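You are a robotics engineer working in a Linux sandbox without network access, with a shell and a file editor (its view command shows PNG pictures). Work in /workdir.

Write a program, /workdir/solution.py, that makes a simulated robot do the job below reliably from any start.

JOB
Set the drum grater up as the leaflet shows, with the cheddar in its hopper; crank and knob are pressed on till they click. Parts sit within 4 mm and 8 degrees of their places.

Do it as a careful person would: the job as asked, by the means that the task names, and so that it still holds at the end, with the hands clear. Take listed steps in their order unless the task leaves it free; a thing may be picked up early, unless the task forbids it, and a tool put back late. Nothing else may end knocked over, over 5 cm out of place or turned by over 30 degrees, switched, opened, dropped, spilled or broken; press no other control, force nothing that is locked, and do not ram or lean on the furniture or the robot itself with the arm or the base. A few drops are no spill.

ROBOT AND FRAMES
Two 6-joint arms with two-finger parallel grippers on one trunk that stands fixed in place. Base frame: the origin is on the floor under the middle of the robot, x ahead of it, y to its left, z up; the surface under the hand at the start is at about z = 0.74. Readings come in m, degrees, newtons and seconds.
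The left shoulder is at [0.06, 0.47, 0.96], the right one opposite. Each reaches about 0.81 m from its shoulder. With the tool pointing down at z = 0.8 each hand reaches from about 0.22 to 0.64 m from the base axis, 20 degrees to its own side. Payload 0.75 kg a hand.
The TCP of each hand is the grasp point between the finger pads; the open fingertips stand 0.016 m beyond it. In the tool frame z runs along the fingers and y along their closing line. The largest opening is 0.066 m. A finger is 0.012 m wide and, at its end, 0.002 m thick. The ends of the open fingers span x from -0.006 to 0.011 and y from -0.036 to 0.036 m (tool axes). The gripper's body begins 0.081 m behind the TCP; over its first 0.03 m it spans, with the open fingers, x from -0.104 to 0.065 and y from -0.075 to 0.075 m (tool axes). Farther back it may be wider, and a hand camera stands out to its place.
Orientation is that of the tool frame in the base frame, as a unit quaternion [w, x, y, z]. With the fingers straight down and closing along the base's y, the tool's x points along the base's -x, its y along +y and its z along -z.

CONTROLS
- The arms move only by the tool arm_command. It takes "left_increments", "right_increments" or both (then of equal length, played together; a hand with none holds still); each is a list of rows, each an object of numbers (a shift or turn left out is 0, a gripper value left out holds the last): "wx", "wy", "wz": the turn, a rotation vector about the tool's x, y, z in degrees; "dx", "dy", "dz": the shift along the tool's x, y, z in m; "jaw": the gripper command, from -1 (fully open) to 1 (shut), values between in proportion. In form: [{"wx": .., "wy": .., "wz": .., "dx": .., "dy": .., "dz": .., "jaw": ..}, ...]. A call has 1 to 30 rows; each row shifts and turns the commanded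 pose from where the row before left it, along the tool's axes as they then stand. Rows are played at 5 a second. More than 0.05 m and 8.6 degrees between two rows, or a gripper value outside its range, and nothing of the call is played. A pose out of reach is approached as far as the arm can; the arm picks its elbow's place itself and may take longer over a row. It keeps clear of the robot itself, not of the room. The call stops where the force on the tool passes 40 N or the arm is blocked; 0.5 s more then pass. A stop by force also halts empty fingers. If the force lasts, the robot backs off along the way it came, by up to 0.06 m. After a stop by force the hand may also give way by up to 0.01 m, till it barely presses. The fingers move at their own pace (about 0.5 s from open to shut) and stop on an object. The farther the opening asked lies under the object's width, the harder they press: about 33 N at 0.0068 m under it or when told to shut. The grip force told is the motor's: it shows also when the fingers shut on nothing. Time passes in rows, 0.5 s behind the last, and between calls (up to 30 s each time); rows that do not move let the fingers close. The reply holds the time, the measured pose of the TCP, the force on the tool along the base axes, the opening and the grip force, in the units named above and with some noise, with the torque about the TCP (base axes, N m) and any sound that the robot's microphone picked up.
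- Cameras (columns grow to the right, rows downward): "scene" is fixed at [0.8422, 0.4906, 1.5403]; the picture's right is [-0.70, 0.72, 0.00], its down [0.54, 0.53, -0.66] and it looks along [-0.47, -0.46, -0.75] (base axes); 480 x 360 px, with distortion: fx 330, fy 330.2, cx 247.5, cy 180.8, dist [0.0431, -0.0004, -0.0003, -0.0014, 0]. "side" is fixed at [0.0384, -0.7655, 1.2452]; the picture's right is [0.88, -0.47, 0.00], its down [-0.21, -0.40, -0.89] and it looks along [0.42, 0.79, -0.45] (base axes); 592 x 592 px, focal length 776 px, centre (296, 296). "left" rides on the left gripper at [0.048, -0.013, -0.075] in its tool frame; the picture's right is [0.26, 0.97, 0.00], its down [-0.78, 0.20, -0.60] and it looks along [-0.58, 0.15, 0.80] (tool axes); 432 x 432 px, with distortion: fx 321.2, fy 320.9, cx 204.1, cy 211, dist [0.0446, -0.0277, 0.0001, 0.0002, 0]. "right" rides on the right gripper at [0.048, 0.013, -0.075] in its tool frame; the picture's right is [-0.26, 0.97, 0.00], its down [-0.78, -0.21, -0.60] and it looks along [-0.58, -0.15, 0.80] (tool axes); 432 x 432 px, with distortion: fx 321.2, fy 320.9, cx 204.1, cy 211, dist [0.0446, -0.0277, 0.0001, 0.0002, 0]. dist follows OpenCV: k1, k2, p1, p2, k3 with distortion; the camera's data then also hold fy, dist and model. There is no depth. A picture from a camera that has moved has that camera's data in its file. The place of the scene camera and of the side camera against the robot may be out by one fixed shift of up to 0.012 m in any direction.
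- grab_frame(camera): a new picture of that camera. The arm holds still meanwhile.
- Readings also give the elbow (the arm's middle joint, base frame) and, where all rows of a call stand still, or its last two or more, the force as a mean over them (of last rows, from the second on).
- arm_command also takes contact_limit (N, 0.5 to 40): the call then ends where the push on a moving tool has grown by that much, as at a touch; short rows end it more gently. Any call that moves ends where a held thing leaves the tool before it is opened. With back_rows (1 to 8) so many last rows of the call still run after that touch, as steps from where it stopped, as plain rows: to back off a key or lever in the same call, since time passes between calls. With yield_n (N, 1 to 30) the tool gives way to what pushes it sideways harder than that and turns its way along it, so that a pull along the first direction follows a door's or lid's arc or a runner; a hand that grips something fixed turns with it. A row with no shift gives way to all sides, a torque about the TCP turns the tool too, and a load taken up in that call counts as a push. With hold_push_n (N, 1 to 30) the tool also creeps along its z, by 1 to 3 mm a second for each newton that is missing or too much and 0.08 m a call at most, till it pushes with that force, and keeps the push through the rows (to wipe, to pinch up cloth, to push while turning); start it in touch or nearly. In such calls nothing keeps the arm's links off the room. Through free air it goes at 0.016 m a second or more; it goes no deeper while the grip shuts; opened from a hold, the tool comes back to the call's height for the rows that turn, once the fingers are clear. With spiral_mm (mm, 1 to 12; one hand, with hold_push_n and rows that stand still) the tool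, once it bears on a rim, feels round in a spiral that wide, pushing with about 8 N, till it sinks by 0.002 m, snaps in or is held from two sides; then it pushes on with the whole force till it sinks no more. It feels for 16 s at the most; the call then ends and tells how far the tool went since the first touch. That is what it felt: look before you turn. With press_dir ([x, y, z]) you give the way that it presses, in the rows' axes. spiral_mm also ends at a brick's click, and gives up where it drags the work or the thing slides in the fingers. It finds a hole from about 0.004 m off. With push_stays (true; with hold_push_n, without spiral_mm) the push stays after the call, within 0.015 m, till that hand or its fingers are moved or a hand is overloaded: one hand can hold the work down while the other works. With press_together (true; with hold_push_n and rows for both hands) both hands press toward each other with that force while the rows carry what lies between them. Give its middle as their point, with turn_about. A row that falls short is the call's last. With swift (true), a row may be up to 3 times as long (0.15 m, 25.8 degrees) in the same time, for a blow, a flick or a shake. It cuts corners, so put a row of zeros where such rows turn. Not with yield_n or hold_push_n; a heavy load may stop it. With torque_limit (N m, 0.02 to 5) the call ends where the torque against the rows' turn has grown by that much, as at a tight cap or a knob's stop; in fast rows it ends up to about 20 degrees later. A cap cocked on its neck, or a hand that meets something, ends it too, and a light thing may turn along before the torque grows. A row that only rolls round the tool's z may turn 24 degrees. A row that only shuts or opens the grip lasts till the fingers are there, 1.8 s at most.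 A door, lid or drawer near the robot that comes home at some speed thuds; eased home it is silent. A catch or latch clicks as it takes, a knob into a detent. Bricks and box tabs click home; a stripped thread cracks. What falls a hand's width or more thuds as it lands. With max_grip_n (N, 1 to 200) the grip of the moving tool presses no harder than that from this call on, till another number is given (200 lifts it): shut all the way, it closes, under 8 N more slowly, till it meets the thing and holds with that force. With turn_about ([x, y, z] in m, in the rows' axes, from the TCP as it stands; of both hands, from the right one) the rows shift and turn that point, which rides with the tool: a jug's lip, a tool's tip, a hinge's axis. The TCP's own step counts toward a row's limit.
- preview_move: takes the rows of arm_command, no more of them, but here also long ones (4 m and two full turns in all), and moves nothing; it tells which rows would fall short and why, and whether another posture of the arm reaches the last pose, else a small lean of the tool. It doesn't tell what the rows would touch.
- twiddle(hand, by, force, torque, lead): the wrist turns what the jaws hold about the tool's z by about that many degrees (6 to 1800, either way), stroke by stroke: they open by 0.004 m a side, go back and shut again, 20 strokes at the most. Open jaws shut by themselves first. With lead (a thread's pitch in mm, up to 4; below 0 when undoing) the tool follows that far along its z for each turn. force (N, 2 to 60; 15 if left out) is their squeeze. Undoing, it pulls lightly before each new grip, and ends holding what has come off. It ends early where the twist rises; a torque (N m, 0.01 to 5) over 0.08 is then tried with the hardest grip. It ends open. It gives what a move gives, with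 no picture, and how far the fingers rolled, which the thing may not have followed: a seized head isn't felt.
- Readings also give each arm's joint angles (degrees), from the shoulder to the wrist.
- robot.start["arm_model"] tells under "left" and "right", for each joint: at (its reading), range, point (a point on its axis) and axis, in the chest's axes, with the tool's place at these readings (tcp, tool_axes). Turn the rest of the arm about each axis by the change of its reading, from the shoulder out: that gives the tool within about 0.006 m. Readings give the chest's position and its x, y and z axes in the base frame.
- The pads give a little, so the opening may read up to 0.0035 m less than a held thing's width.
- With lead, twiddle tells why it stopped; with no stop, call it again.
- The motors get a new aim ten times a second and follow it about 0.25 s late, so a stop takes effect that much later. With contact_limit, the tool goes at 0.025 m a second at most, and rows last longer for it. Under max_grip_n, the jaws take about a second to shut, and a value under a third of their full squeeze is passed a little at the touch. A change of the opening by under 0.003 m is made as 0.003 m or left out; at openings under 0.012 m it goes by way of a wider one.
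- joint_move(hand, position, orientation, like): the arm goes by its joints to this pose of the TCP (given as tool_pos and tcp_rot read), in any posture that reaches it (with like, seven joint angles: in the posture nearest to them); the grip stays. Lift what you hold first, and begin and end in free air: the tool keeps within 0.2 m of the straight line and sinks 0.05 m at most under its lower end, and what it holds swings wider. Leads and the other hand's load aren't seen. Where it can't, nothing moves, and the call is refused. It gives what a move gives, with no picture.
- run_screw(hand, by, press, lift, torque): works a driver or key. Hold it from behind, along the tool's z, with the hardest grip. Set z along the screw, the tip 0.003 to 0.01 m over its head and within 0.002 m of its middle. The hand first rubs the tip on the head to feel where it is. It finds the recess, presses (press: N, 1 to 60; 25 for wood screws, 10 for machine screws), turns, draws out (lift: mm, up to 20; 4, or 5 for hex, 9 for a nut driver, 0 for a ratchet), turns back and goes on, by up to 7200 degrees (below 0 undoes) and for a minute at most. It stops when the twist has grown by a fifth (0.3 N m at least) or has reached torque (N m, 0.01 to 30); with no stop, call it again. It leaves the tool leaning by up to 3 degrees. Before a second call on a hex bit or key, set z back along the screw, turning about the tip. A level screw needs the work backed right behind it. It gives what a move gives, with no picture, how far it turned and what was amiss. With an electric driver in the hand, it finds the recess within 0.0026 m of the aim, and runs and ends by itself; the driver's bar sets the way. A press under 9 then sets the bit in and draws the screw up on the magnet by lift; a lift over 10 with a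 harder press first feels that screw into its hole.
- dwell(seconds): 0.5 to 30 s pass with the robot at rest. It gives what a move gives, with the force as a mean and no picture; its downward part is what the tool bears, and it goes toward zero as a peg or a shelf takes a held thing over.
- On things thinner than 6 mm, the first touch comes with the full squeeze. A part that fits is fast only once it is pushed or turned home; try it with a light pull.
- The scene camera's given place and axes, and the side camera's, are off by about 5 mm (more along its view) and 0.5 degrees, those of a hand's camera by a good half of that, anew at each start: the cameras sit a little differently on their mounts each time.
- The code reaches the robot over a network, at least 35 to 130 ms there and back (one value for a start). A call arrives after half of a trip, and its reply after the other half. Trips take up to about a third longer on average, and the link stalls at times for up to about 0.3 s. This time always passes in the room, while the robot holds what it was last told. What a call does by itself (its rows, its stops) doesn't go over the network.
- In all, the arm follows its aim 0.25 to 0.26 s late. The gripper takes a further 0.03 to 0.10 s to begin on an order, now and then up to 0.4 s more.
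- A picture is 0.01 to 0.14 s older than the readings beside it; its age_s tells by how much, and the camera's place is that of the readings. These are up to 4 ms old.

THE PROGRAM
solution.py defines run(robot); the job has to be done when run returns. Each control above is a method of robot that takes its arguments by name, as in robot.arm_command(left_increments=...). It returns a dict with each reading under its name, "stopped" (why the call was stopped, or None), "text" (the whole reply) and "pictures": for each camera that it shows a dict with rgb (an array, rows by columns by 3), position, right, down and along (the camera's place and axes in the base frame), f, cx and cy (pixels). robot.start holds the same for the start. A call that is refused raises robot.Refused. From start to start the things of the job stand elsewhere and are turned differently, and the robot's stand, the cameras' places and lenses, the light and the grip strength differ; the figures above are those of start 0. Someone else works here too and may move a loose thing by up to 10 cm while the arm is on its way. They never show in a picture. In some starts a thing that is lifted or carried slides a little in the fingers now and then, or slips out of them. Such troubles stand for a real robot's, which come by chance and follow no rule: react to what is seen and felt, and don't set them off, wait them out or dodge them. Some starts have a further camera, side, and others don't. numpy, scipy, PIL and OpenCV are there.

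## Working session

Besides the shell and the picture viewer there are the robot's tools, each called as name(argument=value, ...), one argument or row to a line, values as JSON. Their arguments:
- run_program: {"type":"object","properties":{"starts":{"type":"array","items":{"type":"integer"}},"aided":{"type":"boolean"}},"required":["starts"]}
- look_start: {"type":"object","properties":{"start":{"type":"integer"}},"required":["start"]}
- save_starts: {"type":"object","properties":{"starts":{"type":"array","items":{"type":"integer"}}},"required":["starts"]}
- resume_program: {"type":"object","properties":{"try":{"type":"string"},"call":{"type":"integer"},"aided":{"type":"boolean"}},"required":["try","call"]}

Start 0 reads:
time_s: 0.0
left_tool_pos: [0.3493, 0.0572, 1.0069]
left_tcp_rot: [-0.004, 0.001, 1.0, 0.006]
left_wrist_force: [0.2, 0.1, 0.0]
left_wrist_torque: [-0.03, -0.02, 0.03]
left_finger_gap: 0.066
left_grasp_force: 0.2
left_joint angles: [55.0, 31.6, 0.0, 54.0, 0.1, 95.2, 54.8]
left_elbow: [0.18, 0.3002, 1.184]
right_tool_pos: [0.4381, -0.3315, 0.9976]
right_tcp_rot: [-0.004, 0.0, 1.0, -0.002]
right_wrist_force: [-0.3, -0.2, -0.2]
right_wrist_torque: [-0.02, 0.04, 0.01]
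right_finger_gap: 0.066
right_grasp_force: 0.1
right_joint angles: [20.1, 9.6, 0.0, 89.8, 0.0, 81.2, 20.1]
right_elbow: [0.162, -0.4331, 1.246]
chest position: [-0.0001, 0.0001, 0.9603]
chest axes: [[1.0, -0.0004, 0.0], [0.0004, 1.0, 0.0], [0.0, 0.0, 1.0]]
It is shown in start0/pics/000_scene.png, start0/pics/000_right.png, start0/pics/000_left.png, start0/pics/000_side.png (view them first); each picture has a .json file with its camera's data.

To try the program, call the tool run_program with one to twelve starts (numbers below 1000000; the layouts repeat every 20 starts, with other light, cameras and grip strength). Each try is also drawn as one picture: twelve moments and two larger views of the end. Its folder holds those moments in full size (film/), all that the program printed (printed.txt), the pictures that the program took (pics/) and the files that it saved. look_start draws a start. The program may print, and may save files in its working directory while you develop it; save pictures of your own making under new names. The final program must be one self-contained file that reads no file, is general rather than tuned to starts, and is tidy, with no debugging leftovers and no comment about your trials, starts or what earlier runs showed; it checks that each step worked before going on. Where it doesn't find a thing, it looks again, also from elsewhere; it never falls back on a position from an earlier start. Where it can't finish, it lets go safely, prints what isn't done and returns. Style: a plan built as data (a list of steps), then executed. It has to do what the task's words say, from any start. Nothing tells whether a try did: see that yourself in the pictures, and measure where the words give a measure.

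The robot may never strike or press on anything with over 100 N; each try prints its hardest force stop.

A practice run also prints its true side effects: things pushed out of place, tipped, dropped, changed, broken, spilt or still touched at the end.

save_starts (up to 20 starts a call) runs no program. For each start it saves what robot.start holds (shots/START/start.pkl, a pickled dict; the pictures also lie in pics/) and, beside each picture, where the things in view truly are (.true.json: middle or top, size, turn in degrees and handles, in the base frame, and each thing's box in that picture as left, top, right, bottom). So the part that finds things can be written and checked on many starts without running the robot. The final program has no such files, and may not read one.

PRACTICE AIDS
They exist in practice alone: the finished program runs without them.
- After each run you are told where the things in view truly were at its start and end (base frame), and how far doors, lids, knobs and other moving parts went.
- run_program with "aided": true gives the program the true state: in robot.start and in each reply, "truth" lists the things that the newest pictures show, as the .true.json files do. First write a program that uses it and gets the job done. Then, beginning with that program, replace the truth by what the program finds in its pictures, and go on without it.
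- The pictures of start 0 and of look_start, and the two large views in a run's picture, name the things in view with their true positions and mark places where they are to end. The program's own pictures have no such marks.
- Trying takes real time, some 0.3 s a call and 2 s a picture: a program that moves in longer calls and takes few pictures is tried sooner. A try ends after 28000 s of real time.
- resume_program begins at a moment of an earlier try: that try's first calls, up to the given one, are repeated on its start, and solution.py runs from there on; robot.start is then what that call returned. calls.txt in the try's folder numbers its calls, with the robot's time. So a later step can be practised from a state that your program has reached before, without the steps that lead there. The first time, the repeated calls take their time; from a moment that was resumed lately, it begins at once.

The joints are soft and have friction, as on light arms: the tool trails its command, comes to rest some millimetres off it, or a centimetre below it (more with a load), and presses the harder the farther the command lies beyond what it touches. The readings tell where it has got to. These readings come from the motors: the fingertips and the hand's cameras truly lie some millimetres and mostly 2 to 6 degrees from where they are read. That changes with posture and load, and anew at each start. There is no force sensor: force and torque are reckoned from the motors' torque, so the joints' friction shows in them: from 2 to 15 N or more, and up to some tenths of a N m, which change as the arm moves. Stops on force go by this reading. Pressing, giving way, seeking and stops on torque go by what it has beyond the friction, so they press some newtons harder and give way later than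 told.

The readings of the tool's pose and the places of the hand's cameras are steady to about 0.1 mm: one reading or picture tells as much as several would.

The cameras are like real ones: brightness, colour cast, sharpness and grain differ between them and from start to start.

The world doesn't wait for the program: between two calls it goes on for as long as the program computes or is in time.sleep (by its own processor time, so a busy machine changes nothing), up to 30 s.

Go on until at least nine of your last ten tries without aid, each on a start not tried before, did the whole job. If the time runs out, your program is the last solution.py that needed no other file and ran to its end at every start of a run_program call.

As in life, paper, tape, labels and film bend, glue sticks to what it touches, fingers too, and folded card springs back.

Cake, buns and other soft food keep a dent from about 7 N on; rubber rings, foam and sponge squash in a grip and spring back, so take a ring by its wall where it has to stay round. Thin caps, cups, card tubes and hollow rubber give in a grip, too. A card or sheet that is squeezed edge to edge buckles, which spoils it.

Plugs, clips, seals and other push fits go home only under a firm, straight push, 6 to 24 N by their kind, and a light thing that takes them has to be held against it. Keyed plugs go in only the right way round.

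```bash
cd /workdir; ls -laR . | head -50; for f in start0/pics/*.json; do echo $f; cat $f; echo; done; nproc; free -g; python3 -c "import cv2, scipy, numpy; print(cv2.__version__, scipy.__version__, numpy.__version__)"; pip list 2>/dev/null
```

```text
.:
total 16
drwxr-xr-x  4 agent agent 4096 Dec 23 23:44 .
drwxr-xr-x 22 root  root  4096 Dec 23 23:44 ..
drwxr-xr-x  2 agent agent 4096 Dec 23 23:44 pics
drwxr-xr-x  3 agent agent 4096 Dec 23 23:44 start0

./pics:
total 8
drwxr-xr-x 2 agent agent 4096 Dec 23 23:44 .
drwxr-xr-x 4 agent agent 4096 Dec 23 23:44 ..

./start0:
total 12
drwxr-xr-x 3 agent agent 4096 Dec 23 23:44 .
drwxr-xr-x 4 agent agent 4096 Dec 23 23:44 ..
drwxr-xr-x 2 agent agent 4096 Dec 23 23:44 pics

./start0/pics:
total 1332
drwxr-xr-x 2 agent agent   4096 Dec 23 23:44 .
drwxr-xr-x 3 agent agent   4096 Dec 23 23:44 ..
-rw-r--r-- 1 agent agent    274 Jan  1  1970 000_left.json
-rw-r--r-- 1 agent agent 254311 Jan  1  1970 000_left.png
-rw-r--r-- 1 agent agent    279 Jan  1  1970 000_right.json
-rw-r--r-- 1 agent agent 264598 Jan  1  1970 000_right.png
-rw-r--r-- 1 agent agent    278 Jan  1  1970 000_scene.json
-rw-r--r-- 1 agent agent 274194 Jan  1  1970 000_scene.png
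-rw-r--r-- 1 agent agent    199 Jan  1  1970 000_side.json
-rw-r--r-- 1 agent agent 539677 Jan  1  1970 000_side.png
start0/pics/000_left.json
{"position": [0.3027, 0.0424, 1.0809], "right": [-0.2527, 0.9674, 0.0156], "down": [0.782, 0.1948, 0.5921], "along": [0.5698, 0.1618, -0.8058], "f": 321.2, "cx": 204.1, "cy": 211.0, "fy": 320.9, "dist": [0.0446, -0.0277, 0.0001, 0.0002, 0], "model": "radial", "age_s": 0.12}
start0/pics/000_right.json
{"position": [0.3904, -0.3179, 1.0716], "right": [0.2571, 0.9664, -0.0045], "down": [0.7804, -0.2049, 0.5907], "along": [0.5698, -0.1554, -0.8069], "f": 321.2, "cx": 204.1, "cy": 211.0, "fy": 320.9, "dist": [0.0446, -0.0277, 0.0001, 0.0002, 0], "model": "radial", "age_s": 0.137}
start0/pics/000_scene.json
{"position": [0.8422, 0.4906, 1.5403], "right": [-0.6983, 0.7158, 0.0], "down": [0.5391, 0.5259, -0.6579], "along": [-0.4709, -0.4594, -0.7531], "f": 330.0, "cx": 247.5, "cy": 180.8, "fy": 330.2, "dist": [0.0431, -0.0004, -0.0003, -0.0014, 0], "model": "radial", "age_s": 0.121}
start0/pics/000_side.json
{"position": [0.0384, -0.7655, 1.2452], "right": [0.8809, -0.4733, 0.0], "down": [-0.2132, -0.3969, -0.8927], "along": [0.4225, 0.7864, -0.4506], "f": 776.5, "cx": 296.0, "cy": 296.0, "age_s": 0.119}
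2
               total        used        free      shared  buff/cache   available
Mem:               3           0           3           0           0           3
Swap:              0           0           0
4.12.0 1.16.1 2.3.5
```

View /workdir/start0/pics/000_scene.png

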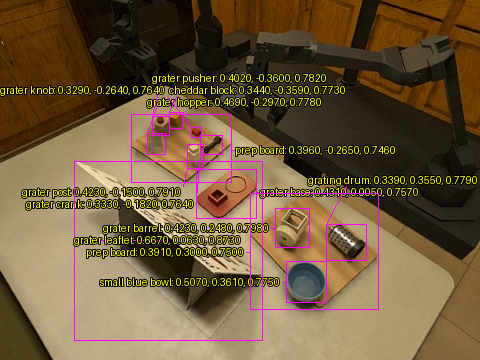

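View /workdir/start0/pics/000_right.png

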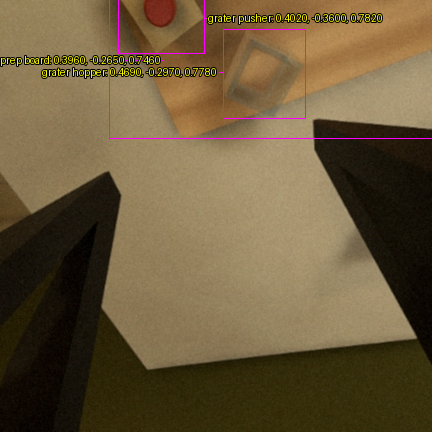

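View /workdir/start0/pics/000_left.png

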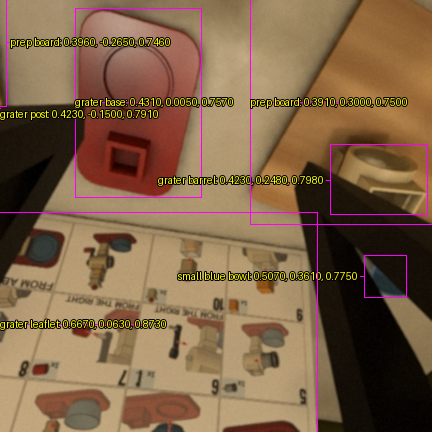

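View /workdir/start0/pics/000_side.png

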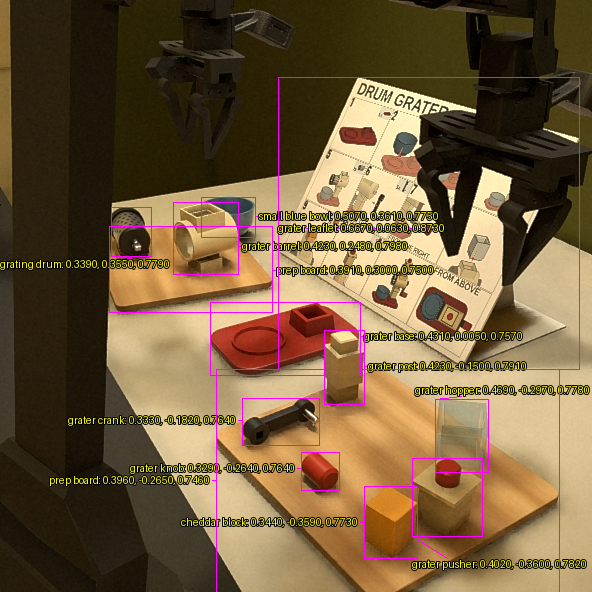

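save_starts(
  starts=[0,1,2,3,4,5,6,7,8,9,10,11,12,13,14,15,16,17,18,19],
)

```text
shots/0: start.pkl, pics/000_scene.true.json, pics/000_right.true.json, pics/000_left.true.json, pics/000_side.true.json
shots/1: start.pkl, pics/000_scene.true.json, pics/000_right.true.json, pics/000_left.true.json, pics/000_side.true.json
shots/2: start.pkl, pics/000_scene.true.json, pics/000_right.true.json, pics/000_left.true.json, pics/000_side.true.json
shots/3: start.pkl, pics/000_scene.true.json, pics/000_right.true.json, pics/000_left.true.json, pics/000_side.true.json
shots/4: start.pkl, pics/000_scene.true.json, pics/000_right.true.json, pics/000_left.true.json, pics/000_side.true.json
shots/5: start.pkl, pics/000_scene.true.json, pics/000_right.true.json, pics/000_left.true.json, pics/000_side.true.json
shots/6: start.pkl, pics/000_scene.true.json, pics/000_right.true.json, pics/000_left.true.json, pics/000_side.true.json
shots/7: start.pkl, pics/000_scene.true.json, pics/000_right.true.json, pics/000_left.true.json, pics/000_side.true.json
shots/8: start.pkl, pics/000_scene.true.json, pics/000_right.true.json, pics/000_left.true.json, pics/000_side.true.json
shots/9: start.pkl, pics/000_scene.true.json, pics/000_right.true.json, pics/000_left.true.json, pics/000_side.true.json
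shots/10: start.pkl, pics/000_scene.true.json, pics/000_right.true.json, pics/000_left.true.json, pics/000_side.true.json
shots/11: start.pkl, pics/000_scene.true.json, pics/000_right.true.json, pics/000_left.true.json, pics/000_side.true.json
shots/12: start.pkl, pics/000_scene.true.json, pics/000_right.true.json, pics/000_left.true.json, pics/000_side.true.json
shots/13: start.pkl, pics/000_scene.true.json, pics/000_right.true.json, pics/000_left.true.json, pics/000_side.true.json
shots/14: start.pkl, pics/000_scene.true.json, pics/000_right.true.json, pics/000_left.true.json, pics/000_side.true.json
shots/15: start.pkl, pics/000_scene.true.json, pics/000_right.true.json, pics/000_left.true.json, pics/000_side.true.json
shots/16: start.pkl, pics/000_scene.true.json, pics/000_right.true.json, pics/000_left.true.json, pics/000_side.true.json
shots/17: start.pkl, pics/000_scene.true.json, pics/000_right.true.json, pics/000_left.true.json, pics/000_side.true.json
shots/18: start.pkl, pics/000_scene.true.json, pics/000_right.true.json, pics/000_left.true.json, pics/000_side.true.json
shots/19: start.pkl, pics/000_scene.true.json, pics/000_right.true.json, pics/000_left.true.json, pics/000_side.true.json
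```

```bash
cd /workdir; ls -R shots/0; cat shots/0/pics/000_scene.true.json; echo; python3 -c "
import pickle
d=pickle.load(open('shots/0/start.pkl','rb'))
for k,v in d.items():
    if k=='pictures':
        for c,p in v.items(): print(c,{a:(b if a!='rgb' else b.shape) for a,b in p.items()})
    else: print(k,':',v)
"
```

```text
shots/0:
pics
start.pkl

shots/0/pics:
000_left.json
000_left.png
000_left.true.json
000_right.json
000_right.png
000_right.true.json
000_scene.json
000_scene.png
000_scene.true.json
000_side.json
000_side.png
000_side.true.json
{"time_s": 0.0, "things": [{"name": "grater base", "centre": [0.431, 0.005, 0.757], "size": [0.18, 0.112, 0.034], "yaw": 2.0, "tilt": 0, "foot_top_z": [0.74, 0.774], "box": [196, 169, 256, 218]}, {"name": "grater post", "centre": [0.423, -0.15, 0.791], "size": [0.032, 0.032, 0.078], "yaw": -3.0, "tilt": 0, "foot_top_z": [0.752, 0.83], "box": [187, 144, 203, 168]}, {"name": "grater barrel", "centre": [0.423, 0.248, 0.798], "size": [0.078, 0.06, 0.092], "yaw": 9.0, "tilt": 0, "foot_top_z": [0.752, 0.844], "box": [275, 208, 309, 247]}, {"name": "grating drum", "centre": [0.339, 0.355, 0.779], "size": [0.056, 0.056, 0.107], "yaw": 83.0, "tilt": 91, "foot_top_z": [0.75, 0.808], "box": [326, 224, 366, 260]}, {"name": "grater hopper", "centre": [0.469, -0.297, 0.778], "size": [0.046, 0.046, 0.052], "yaw": -128.0, "tilt": 0, "foot_top_z": [0.752, 0.804], "box": [147, 133, 165, 154]}, {"name": "cheddar block", "centre": [0.344, -0.359, 0.773], "size": [0.032, 0.032, 0.042], "yaw": -72.0, "tilt": 0, "foot_top_z": [0.752, 0.794], "box": [169, 112, 183, 128]}, {"name": "grater pusher", "centre": [0.402, -0.36, 0.782], "size": [0.044, 0.044, 0.06], "yaw": -72.0, "tilt": 0, "foot_top_z": [0.752, 0.812], "box": [152, 116, 169, 135]},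 {"name": "small blue bowl", "centre": [0.507, 0.361, 0.775], "size": [0.091, 0.091, 0.046], "yaw": 145.0, "tilt": 0, "foot_top_z": [0.752, 0.798], "box": [286, 261, 326, 302]}, {"name": "grater crank", "centre": [0.333, -0.182, 0.764], "size": [0.086, 0.024, 0.03], "yaw": 6.0, "tilt": 90, "foot_top_z": [0.752, 0.776], "box": [200, 135, 222, 154]}, {"name": "grater knob", "centre": [0.329, -0.264, 0.764], "size": [0.024, 0.024, 0.033], "yaw": 6.0, "tilt": 90, "foot_top_z": [0.749, 0.778], "box": [191, 127, 201, 137]}, {"name": "prep board", "centre": [0.396, -0.265, 0.746], "size": [0.27, 0.23, 0.012], "yaw": -84.0, "tilt": 0, "foot_top_z": [0.74, 0.752], "box": [131, 114, 231, 182]}, {"name": "prep board", "centre": [0.391, 0.3, 0.75], "size": [0.27, 0.23, 0.02], "yaw": -97.0, "tilt": 0, "foot_top_z": [0.74, 0.76], "box": [250, 193, 378, 309]}, {"name": "grater leaflet", "centre": [0.667, 0.063, 0.873], "size": [0.42, 0.193, 0.265], "yaw": -85.0, "tilt": 0, "foot_top_z": [0.74, 1.005], "box": [74, 161, 262, 340]}]}
stopped : None
text : time_s: 0.0
left_tool_pos: [0.3493, 0.0572, 1.0069]
left_tcp_rot: [-0.004, 0.001, 1.0, 0.006]
left_wrist_force: [0.2, 0.1, 0.0]
left_wrist_torque: [-0.03, -0.02, 0.03]
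left_finger_gap: 0.066
left_grasp_force: 0.2
left_joint angles: [55.0, 31.6, 0.0, 54.0, 0.1, 95.2, 54.8]
left_elbow: [0.18, 0.3002, 1.184]
right_tool_pos: [0.4381, -0.3315, 0.9976]
right_tcp_rot: [-0.004, 0.0, 1.0, -0.002]
right_wrist_force: [-0.3, -0.2, -0.2]
right_wrist_torque: [-0.02, 0.04, 0.01]
right_finger_gap: 0.066
right_grasp_force: 0.1
right_joint angles: [20.1, 9.6, 0.0, 89.8, 0.0, 81.2, 20.1]
right_elbow: [0.162, -0.4331, 1.246]
chest position: [-0.0001, 0.0001, 0.9603]
chest axes: [[1.0, -0.0004, 0.0], [0.0004, 1.0, 0.0], [0.0, 0.0, 1.0]]
time_s : 0.0
left_tool_pos : [0.3493, 0.0572, 1.0069]
left_tcp_rot : [-0.004, 0.001, 1.0, 0.006]
left_wrist_force : [0.2, 0.1, 0.0]
left_wrist_torque : [-0.03, -0.02, 0.03]
left_finger_gap : 0.066
left_grasp_force : 0.2
left_joint angles : [55.0, 31.6, 0.0, 54.0, 0.1, 95.2, 54.8]
left_elbow : [0.18, 0.3002, 1.184]
right_tool_pos : [0.4381, -0.3315, 0.9976]
right_tcp_rot : [-0.004, 0.0, 1.0, -0.002]
right_wrist_force : [-0.3, -0.2, -0.2]
right_wrist_torque : [-0.02, 0.04, 0.01]
right_finger_gap : 0.066
right_grasp_force : 0.1
right_joint angles : [20.1, 9.6, 0.0, 89.8, 0.0, 81.2, 20.1]
right_elbow : [0.162, -0.4331, 1.246]
chest position : [-0.0001, 0.0001, 0.9603]
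chest axes : [[1.0, -0.0004, 0.0], [0.0004, 1.0, 0.0], [0.0, 0.0, 1.0]]
scene {'position': array([0.8422, 0.4906, 1.5403]), 'right': array([-0.6983,  0.7158,  0.    ]), 'down': array([ 0.5391,  0.5259, -0.6579]), 'along': array([-0.4709, -0.4594, -0.7531]), 'f': 330.0, 'cx': 247.5, 'cy': 180.8, 'fy': 330.2, 'dist': array([ 0.0431, -0.0004, -0.0003, -0.0014,  0.    ]), 'model': 'radial', 'age_s': 0.121, 'rgb': (360, 480, 3)}
right {'position': array([ 0.3904, -0.3179,  1.0716]), 'right': array([ 0.2571,  0.9664, -0.0045]), 'down': array([ 0.7804, -0.2049,  0.5907]), 'along': array([ 0.5698, -0.1554, -0.8069]), 'f': 321.2, 'cx': 204.1, 'cy': 211.0, 'fy': 320.9, 'dist': array([ 0.0446, -0.0277,  0.0001,  0.0002,  0.    ]), 'model': 'radial', 'age_s': 0.137, 'rgb': (432, 432, 3)}
left {'position': array([0.3027, 0.0424, 1.0809]), 'right': array([-0.2527,  0.9674,  0.0156]), 'down': array([0.782 , 0.1948, 0.5921]), 'along': array([ 0.5698,  0.1618, -0.8058]), 'f': 321.2, 'cx': 204.1, 'cy': 211.0, 'fy': 320.9, 'dist': array([ 0.0446, -0.0277,  0.0001,  0.0002,  0.    ]), 'model': 'radial', 'age_s': 0.12, 'rgb': (432, 432, 3)}
side {'position': array([ 0.0384, -0.7655,  1.2452]), 'right': array([ 0.8809, -0.4733,  0.    ]), 'down': array([-0.2132, -0.3969, -0.8927]), 'along': array([ 0.4225,  0.7864, -0.4506]), 'f': 776.5, 'cx': 296.0, 'cy': 296.0, 'age_s': 0.119, 'rgb': (592, 592, 3)}
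arm_model : {'left': {'at': [54.96, 31.64, 0.0, 54.05, 0.06, 95.24, 54.8], 'range': [[-175.0, 175.0], [-104.0, 70.0], [0.0, 0.0], [2.0, 178.0], [-175.0, 175.0], [-105.0, 126.0], [-175.0, 175.0]], 'point': [[0.06, 0.47, -0.048], [0.06, 0.47, 0.0], [0.06, 0.47, 0.0], [0.1795, 0.2996, 0.2242], [0.294, 0.1364, 0.2392], [0.3512, 0.0547, 0.2467], [0.3502, 0.056, 0.142]], 'axis': [[0.0, 0.0, -1.0], [0.8187, 0.5742, 0.0], [0.0, 0.0, 0.0], [0.8187, 0.5742, 0.0], [-0.5725, 0.8164, -0.0752], [0.8188, 0.5741, -0.0011], [0.0102, -0.0125, 0.9999]], 'slides': [False, False, False, False, False, False, False], 'tcp': [0.3493, 0.0572, 0.047], 'tool_axes': [[-1.0, 0.002, 0.0094], [0.0021, 0.9999, 0.0125], [-0.0094, 0.0125, -0.9999]]}, 'right': {'at': [20.13, 9.57, 0.0, 89.76, 0.02, 81.23, 20.07], 'range': [[-175.0, 175.0], [-104.0, 70.0], [0.0, 0.0], [2.0, 178.0], [-175.0, 175.0], [-105.0, 126.0], [-175.0, 175.0]], 'point': [[0.06, -0.47, -0.0481], [0.06, -0.47, 0.0], [0.06, -0.47, 0.0], [0.162, -0.4326, 0.2859], [0.3473, -0.3647, 0.2535], [0.4399, -0.3308, 0.2373], [0.439, -0.3311, 0.1326]], 'axis': [[0.0, 0.0, 1.0], [-0.3441, 0.9389, 0.0], [0.0, 0.0, 0.0], [-0.3441, 0.9389, 0.0], [0.9265, 0.3396, -0.162], [-0.3441, 0.9389, 0.0003], [-0.0092, -0.0031, -1.0]], 'slides': [False, False, False, False, False, False, False], 'tcp': [0.4382, -0.3314, 0.0376], 'tool_axes': [[-1.0, -0.0001, 0.0084], [-0.0001, 1.0, -0.0031], [-0.0084, -0.0031, -1.0]]}}
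```

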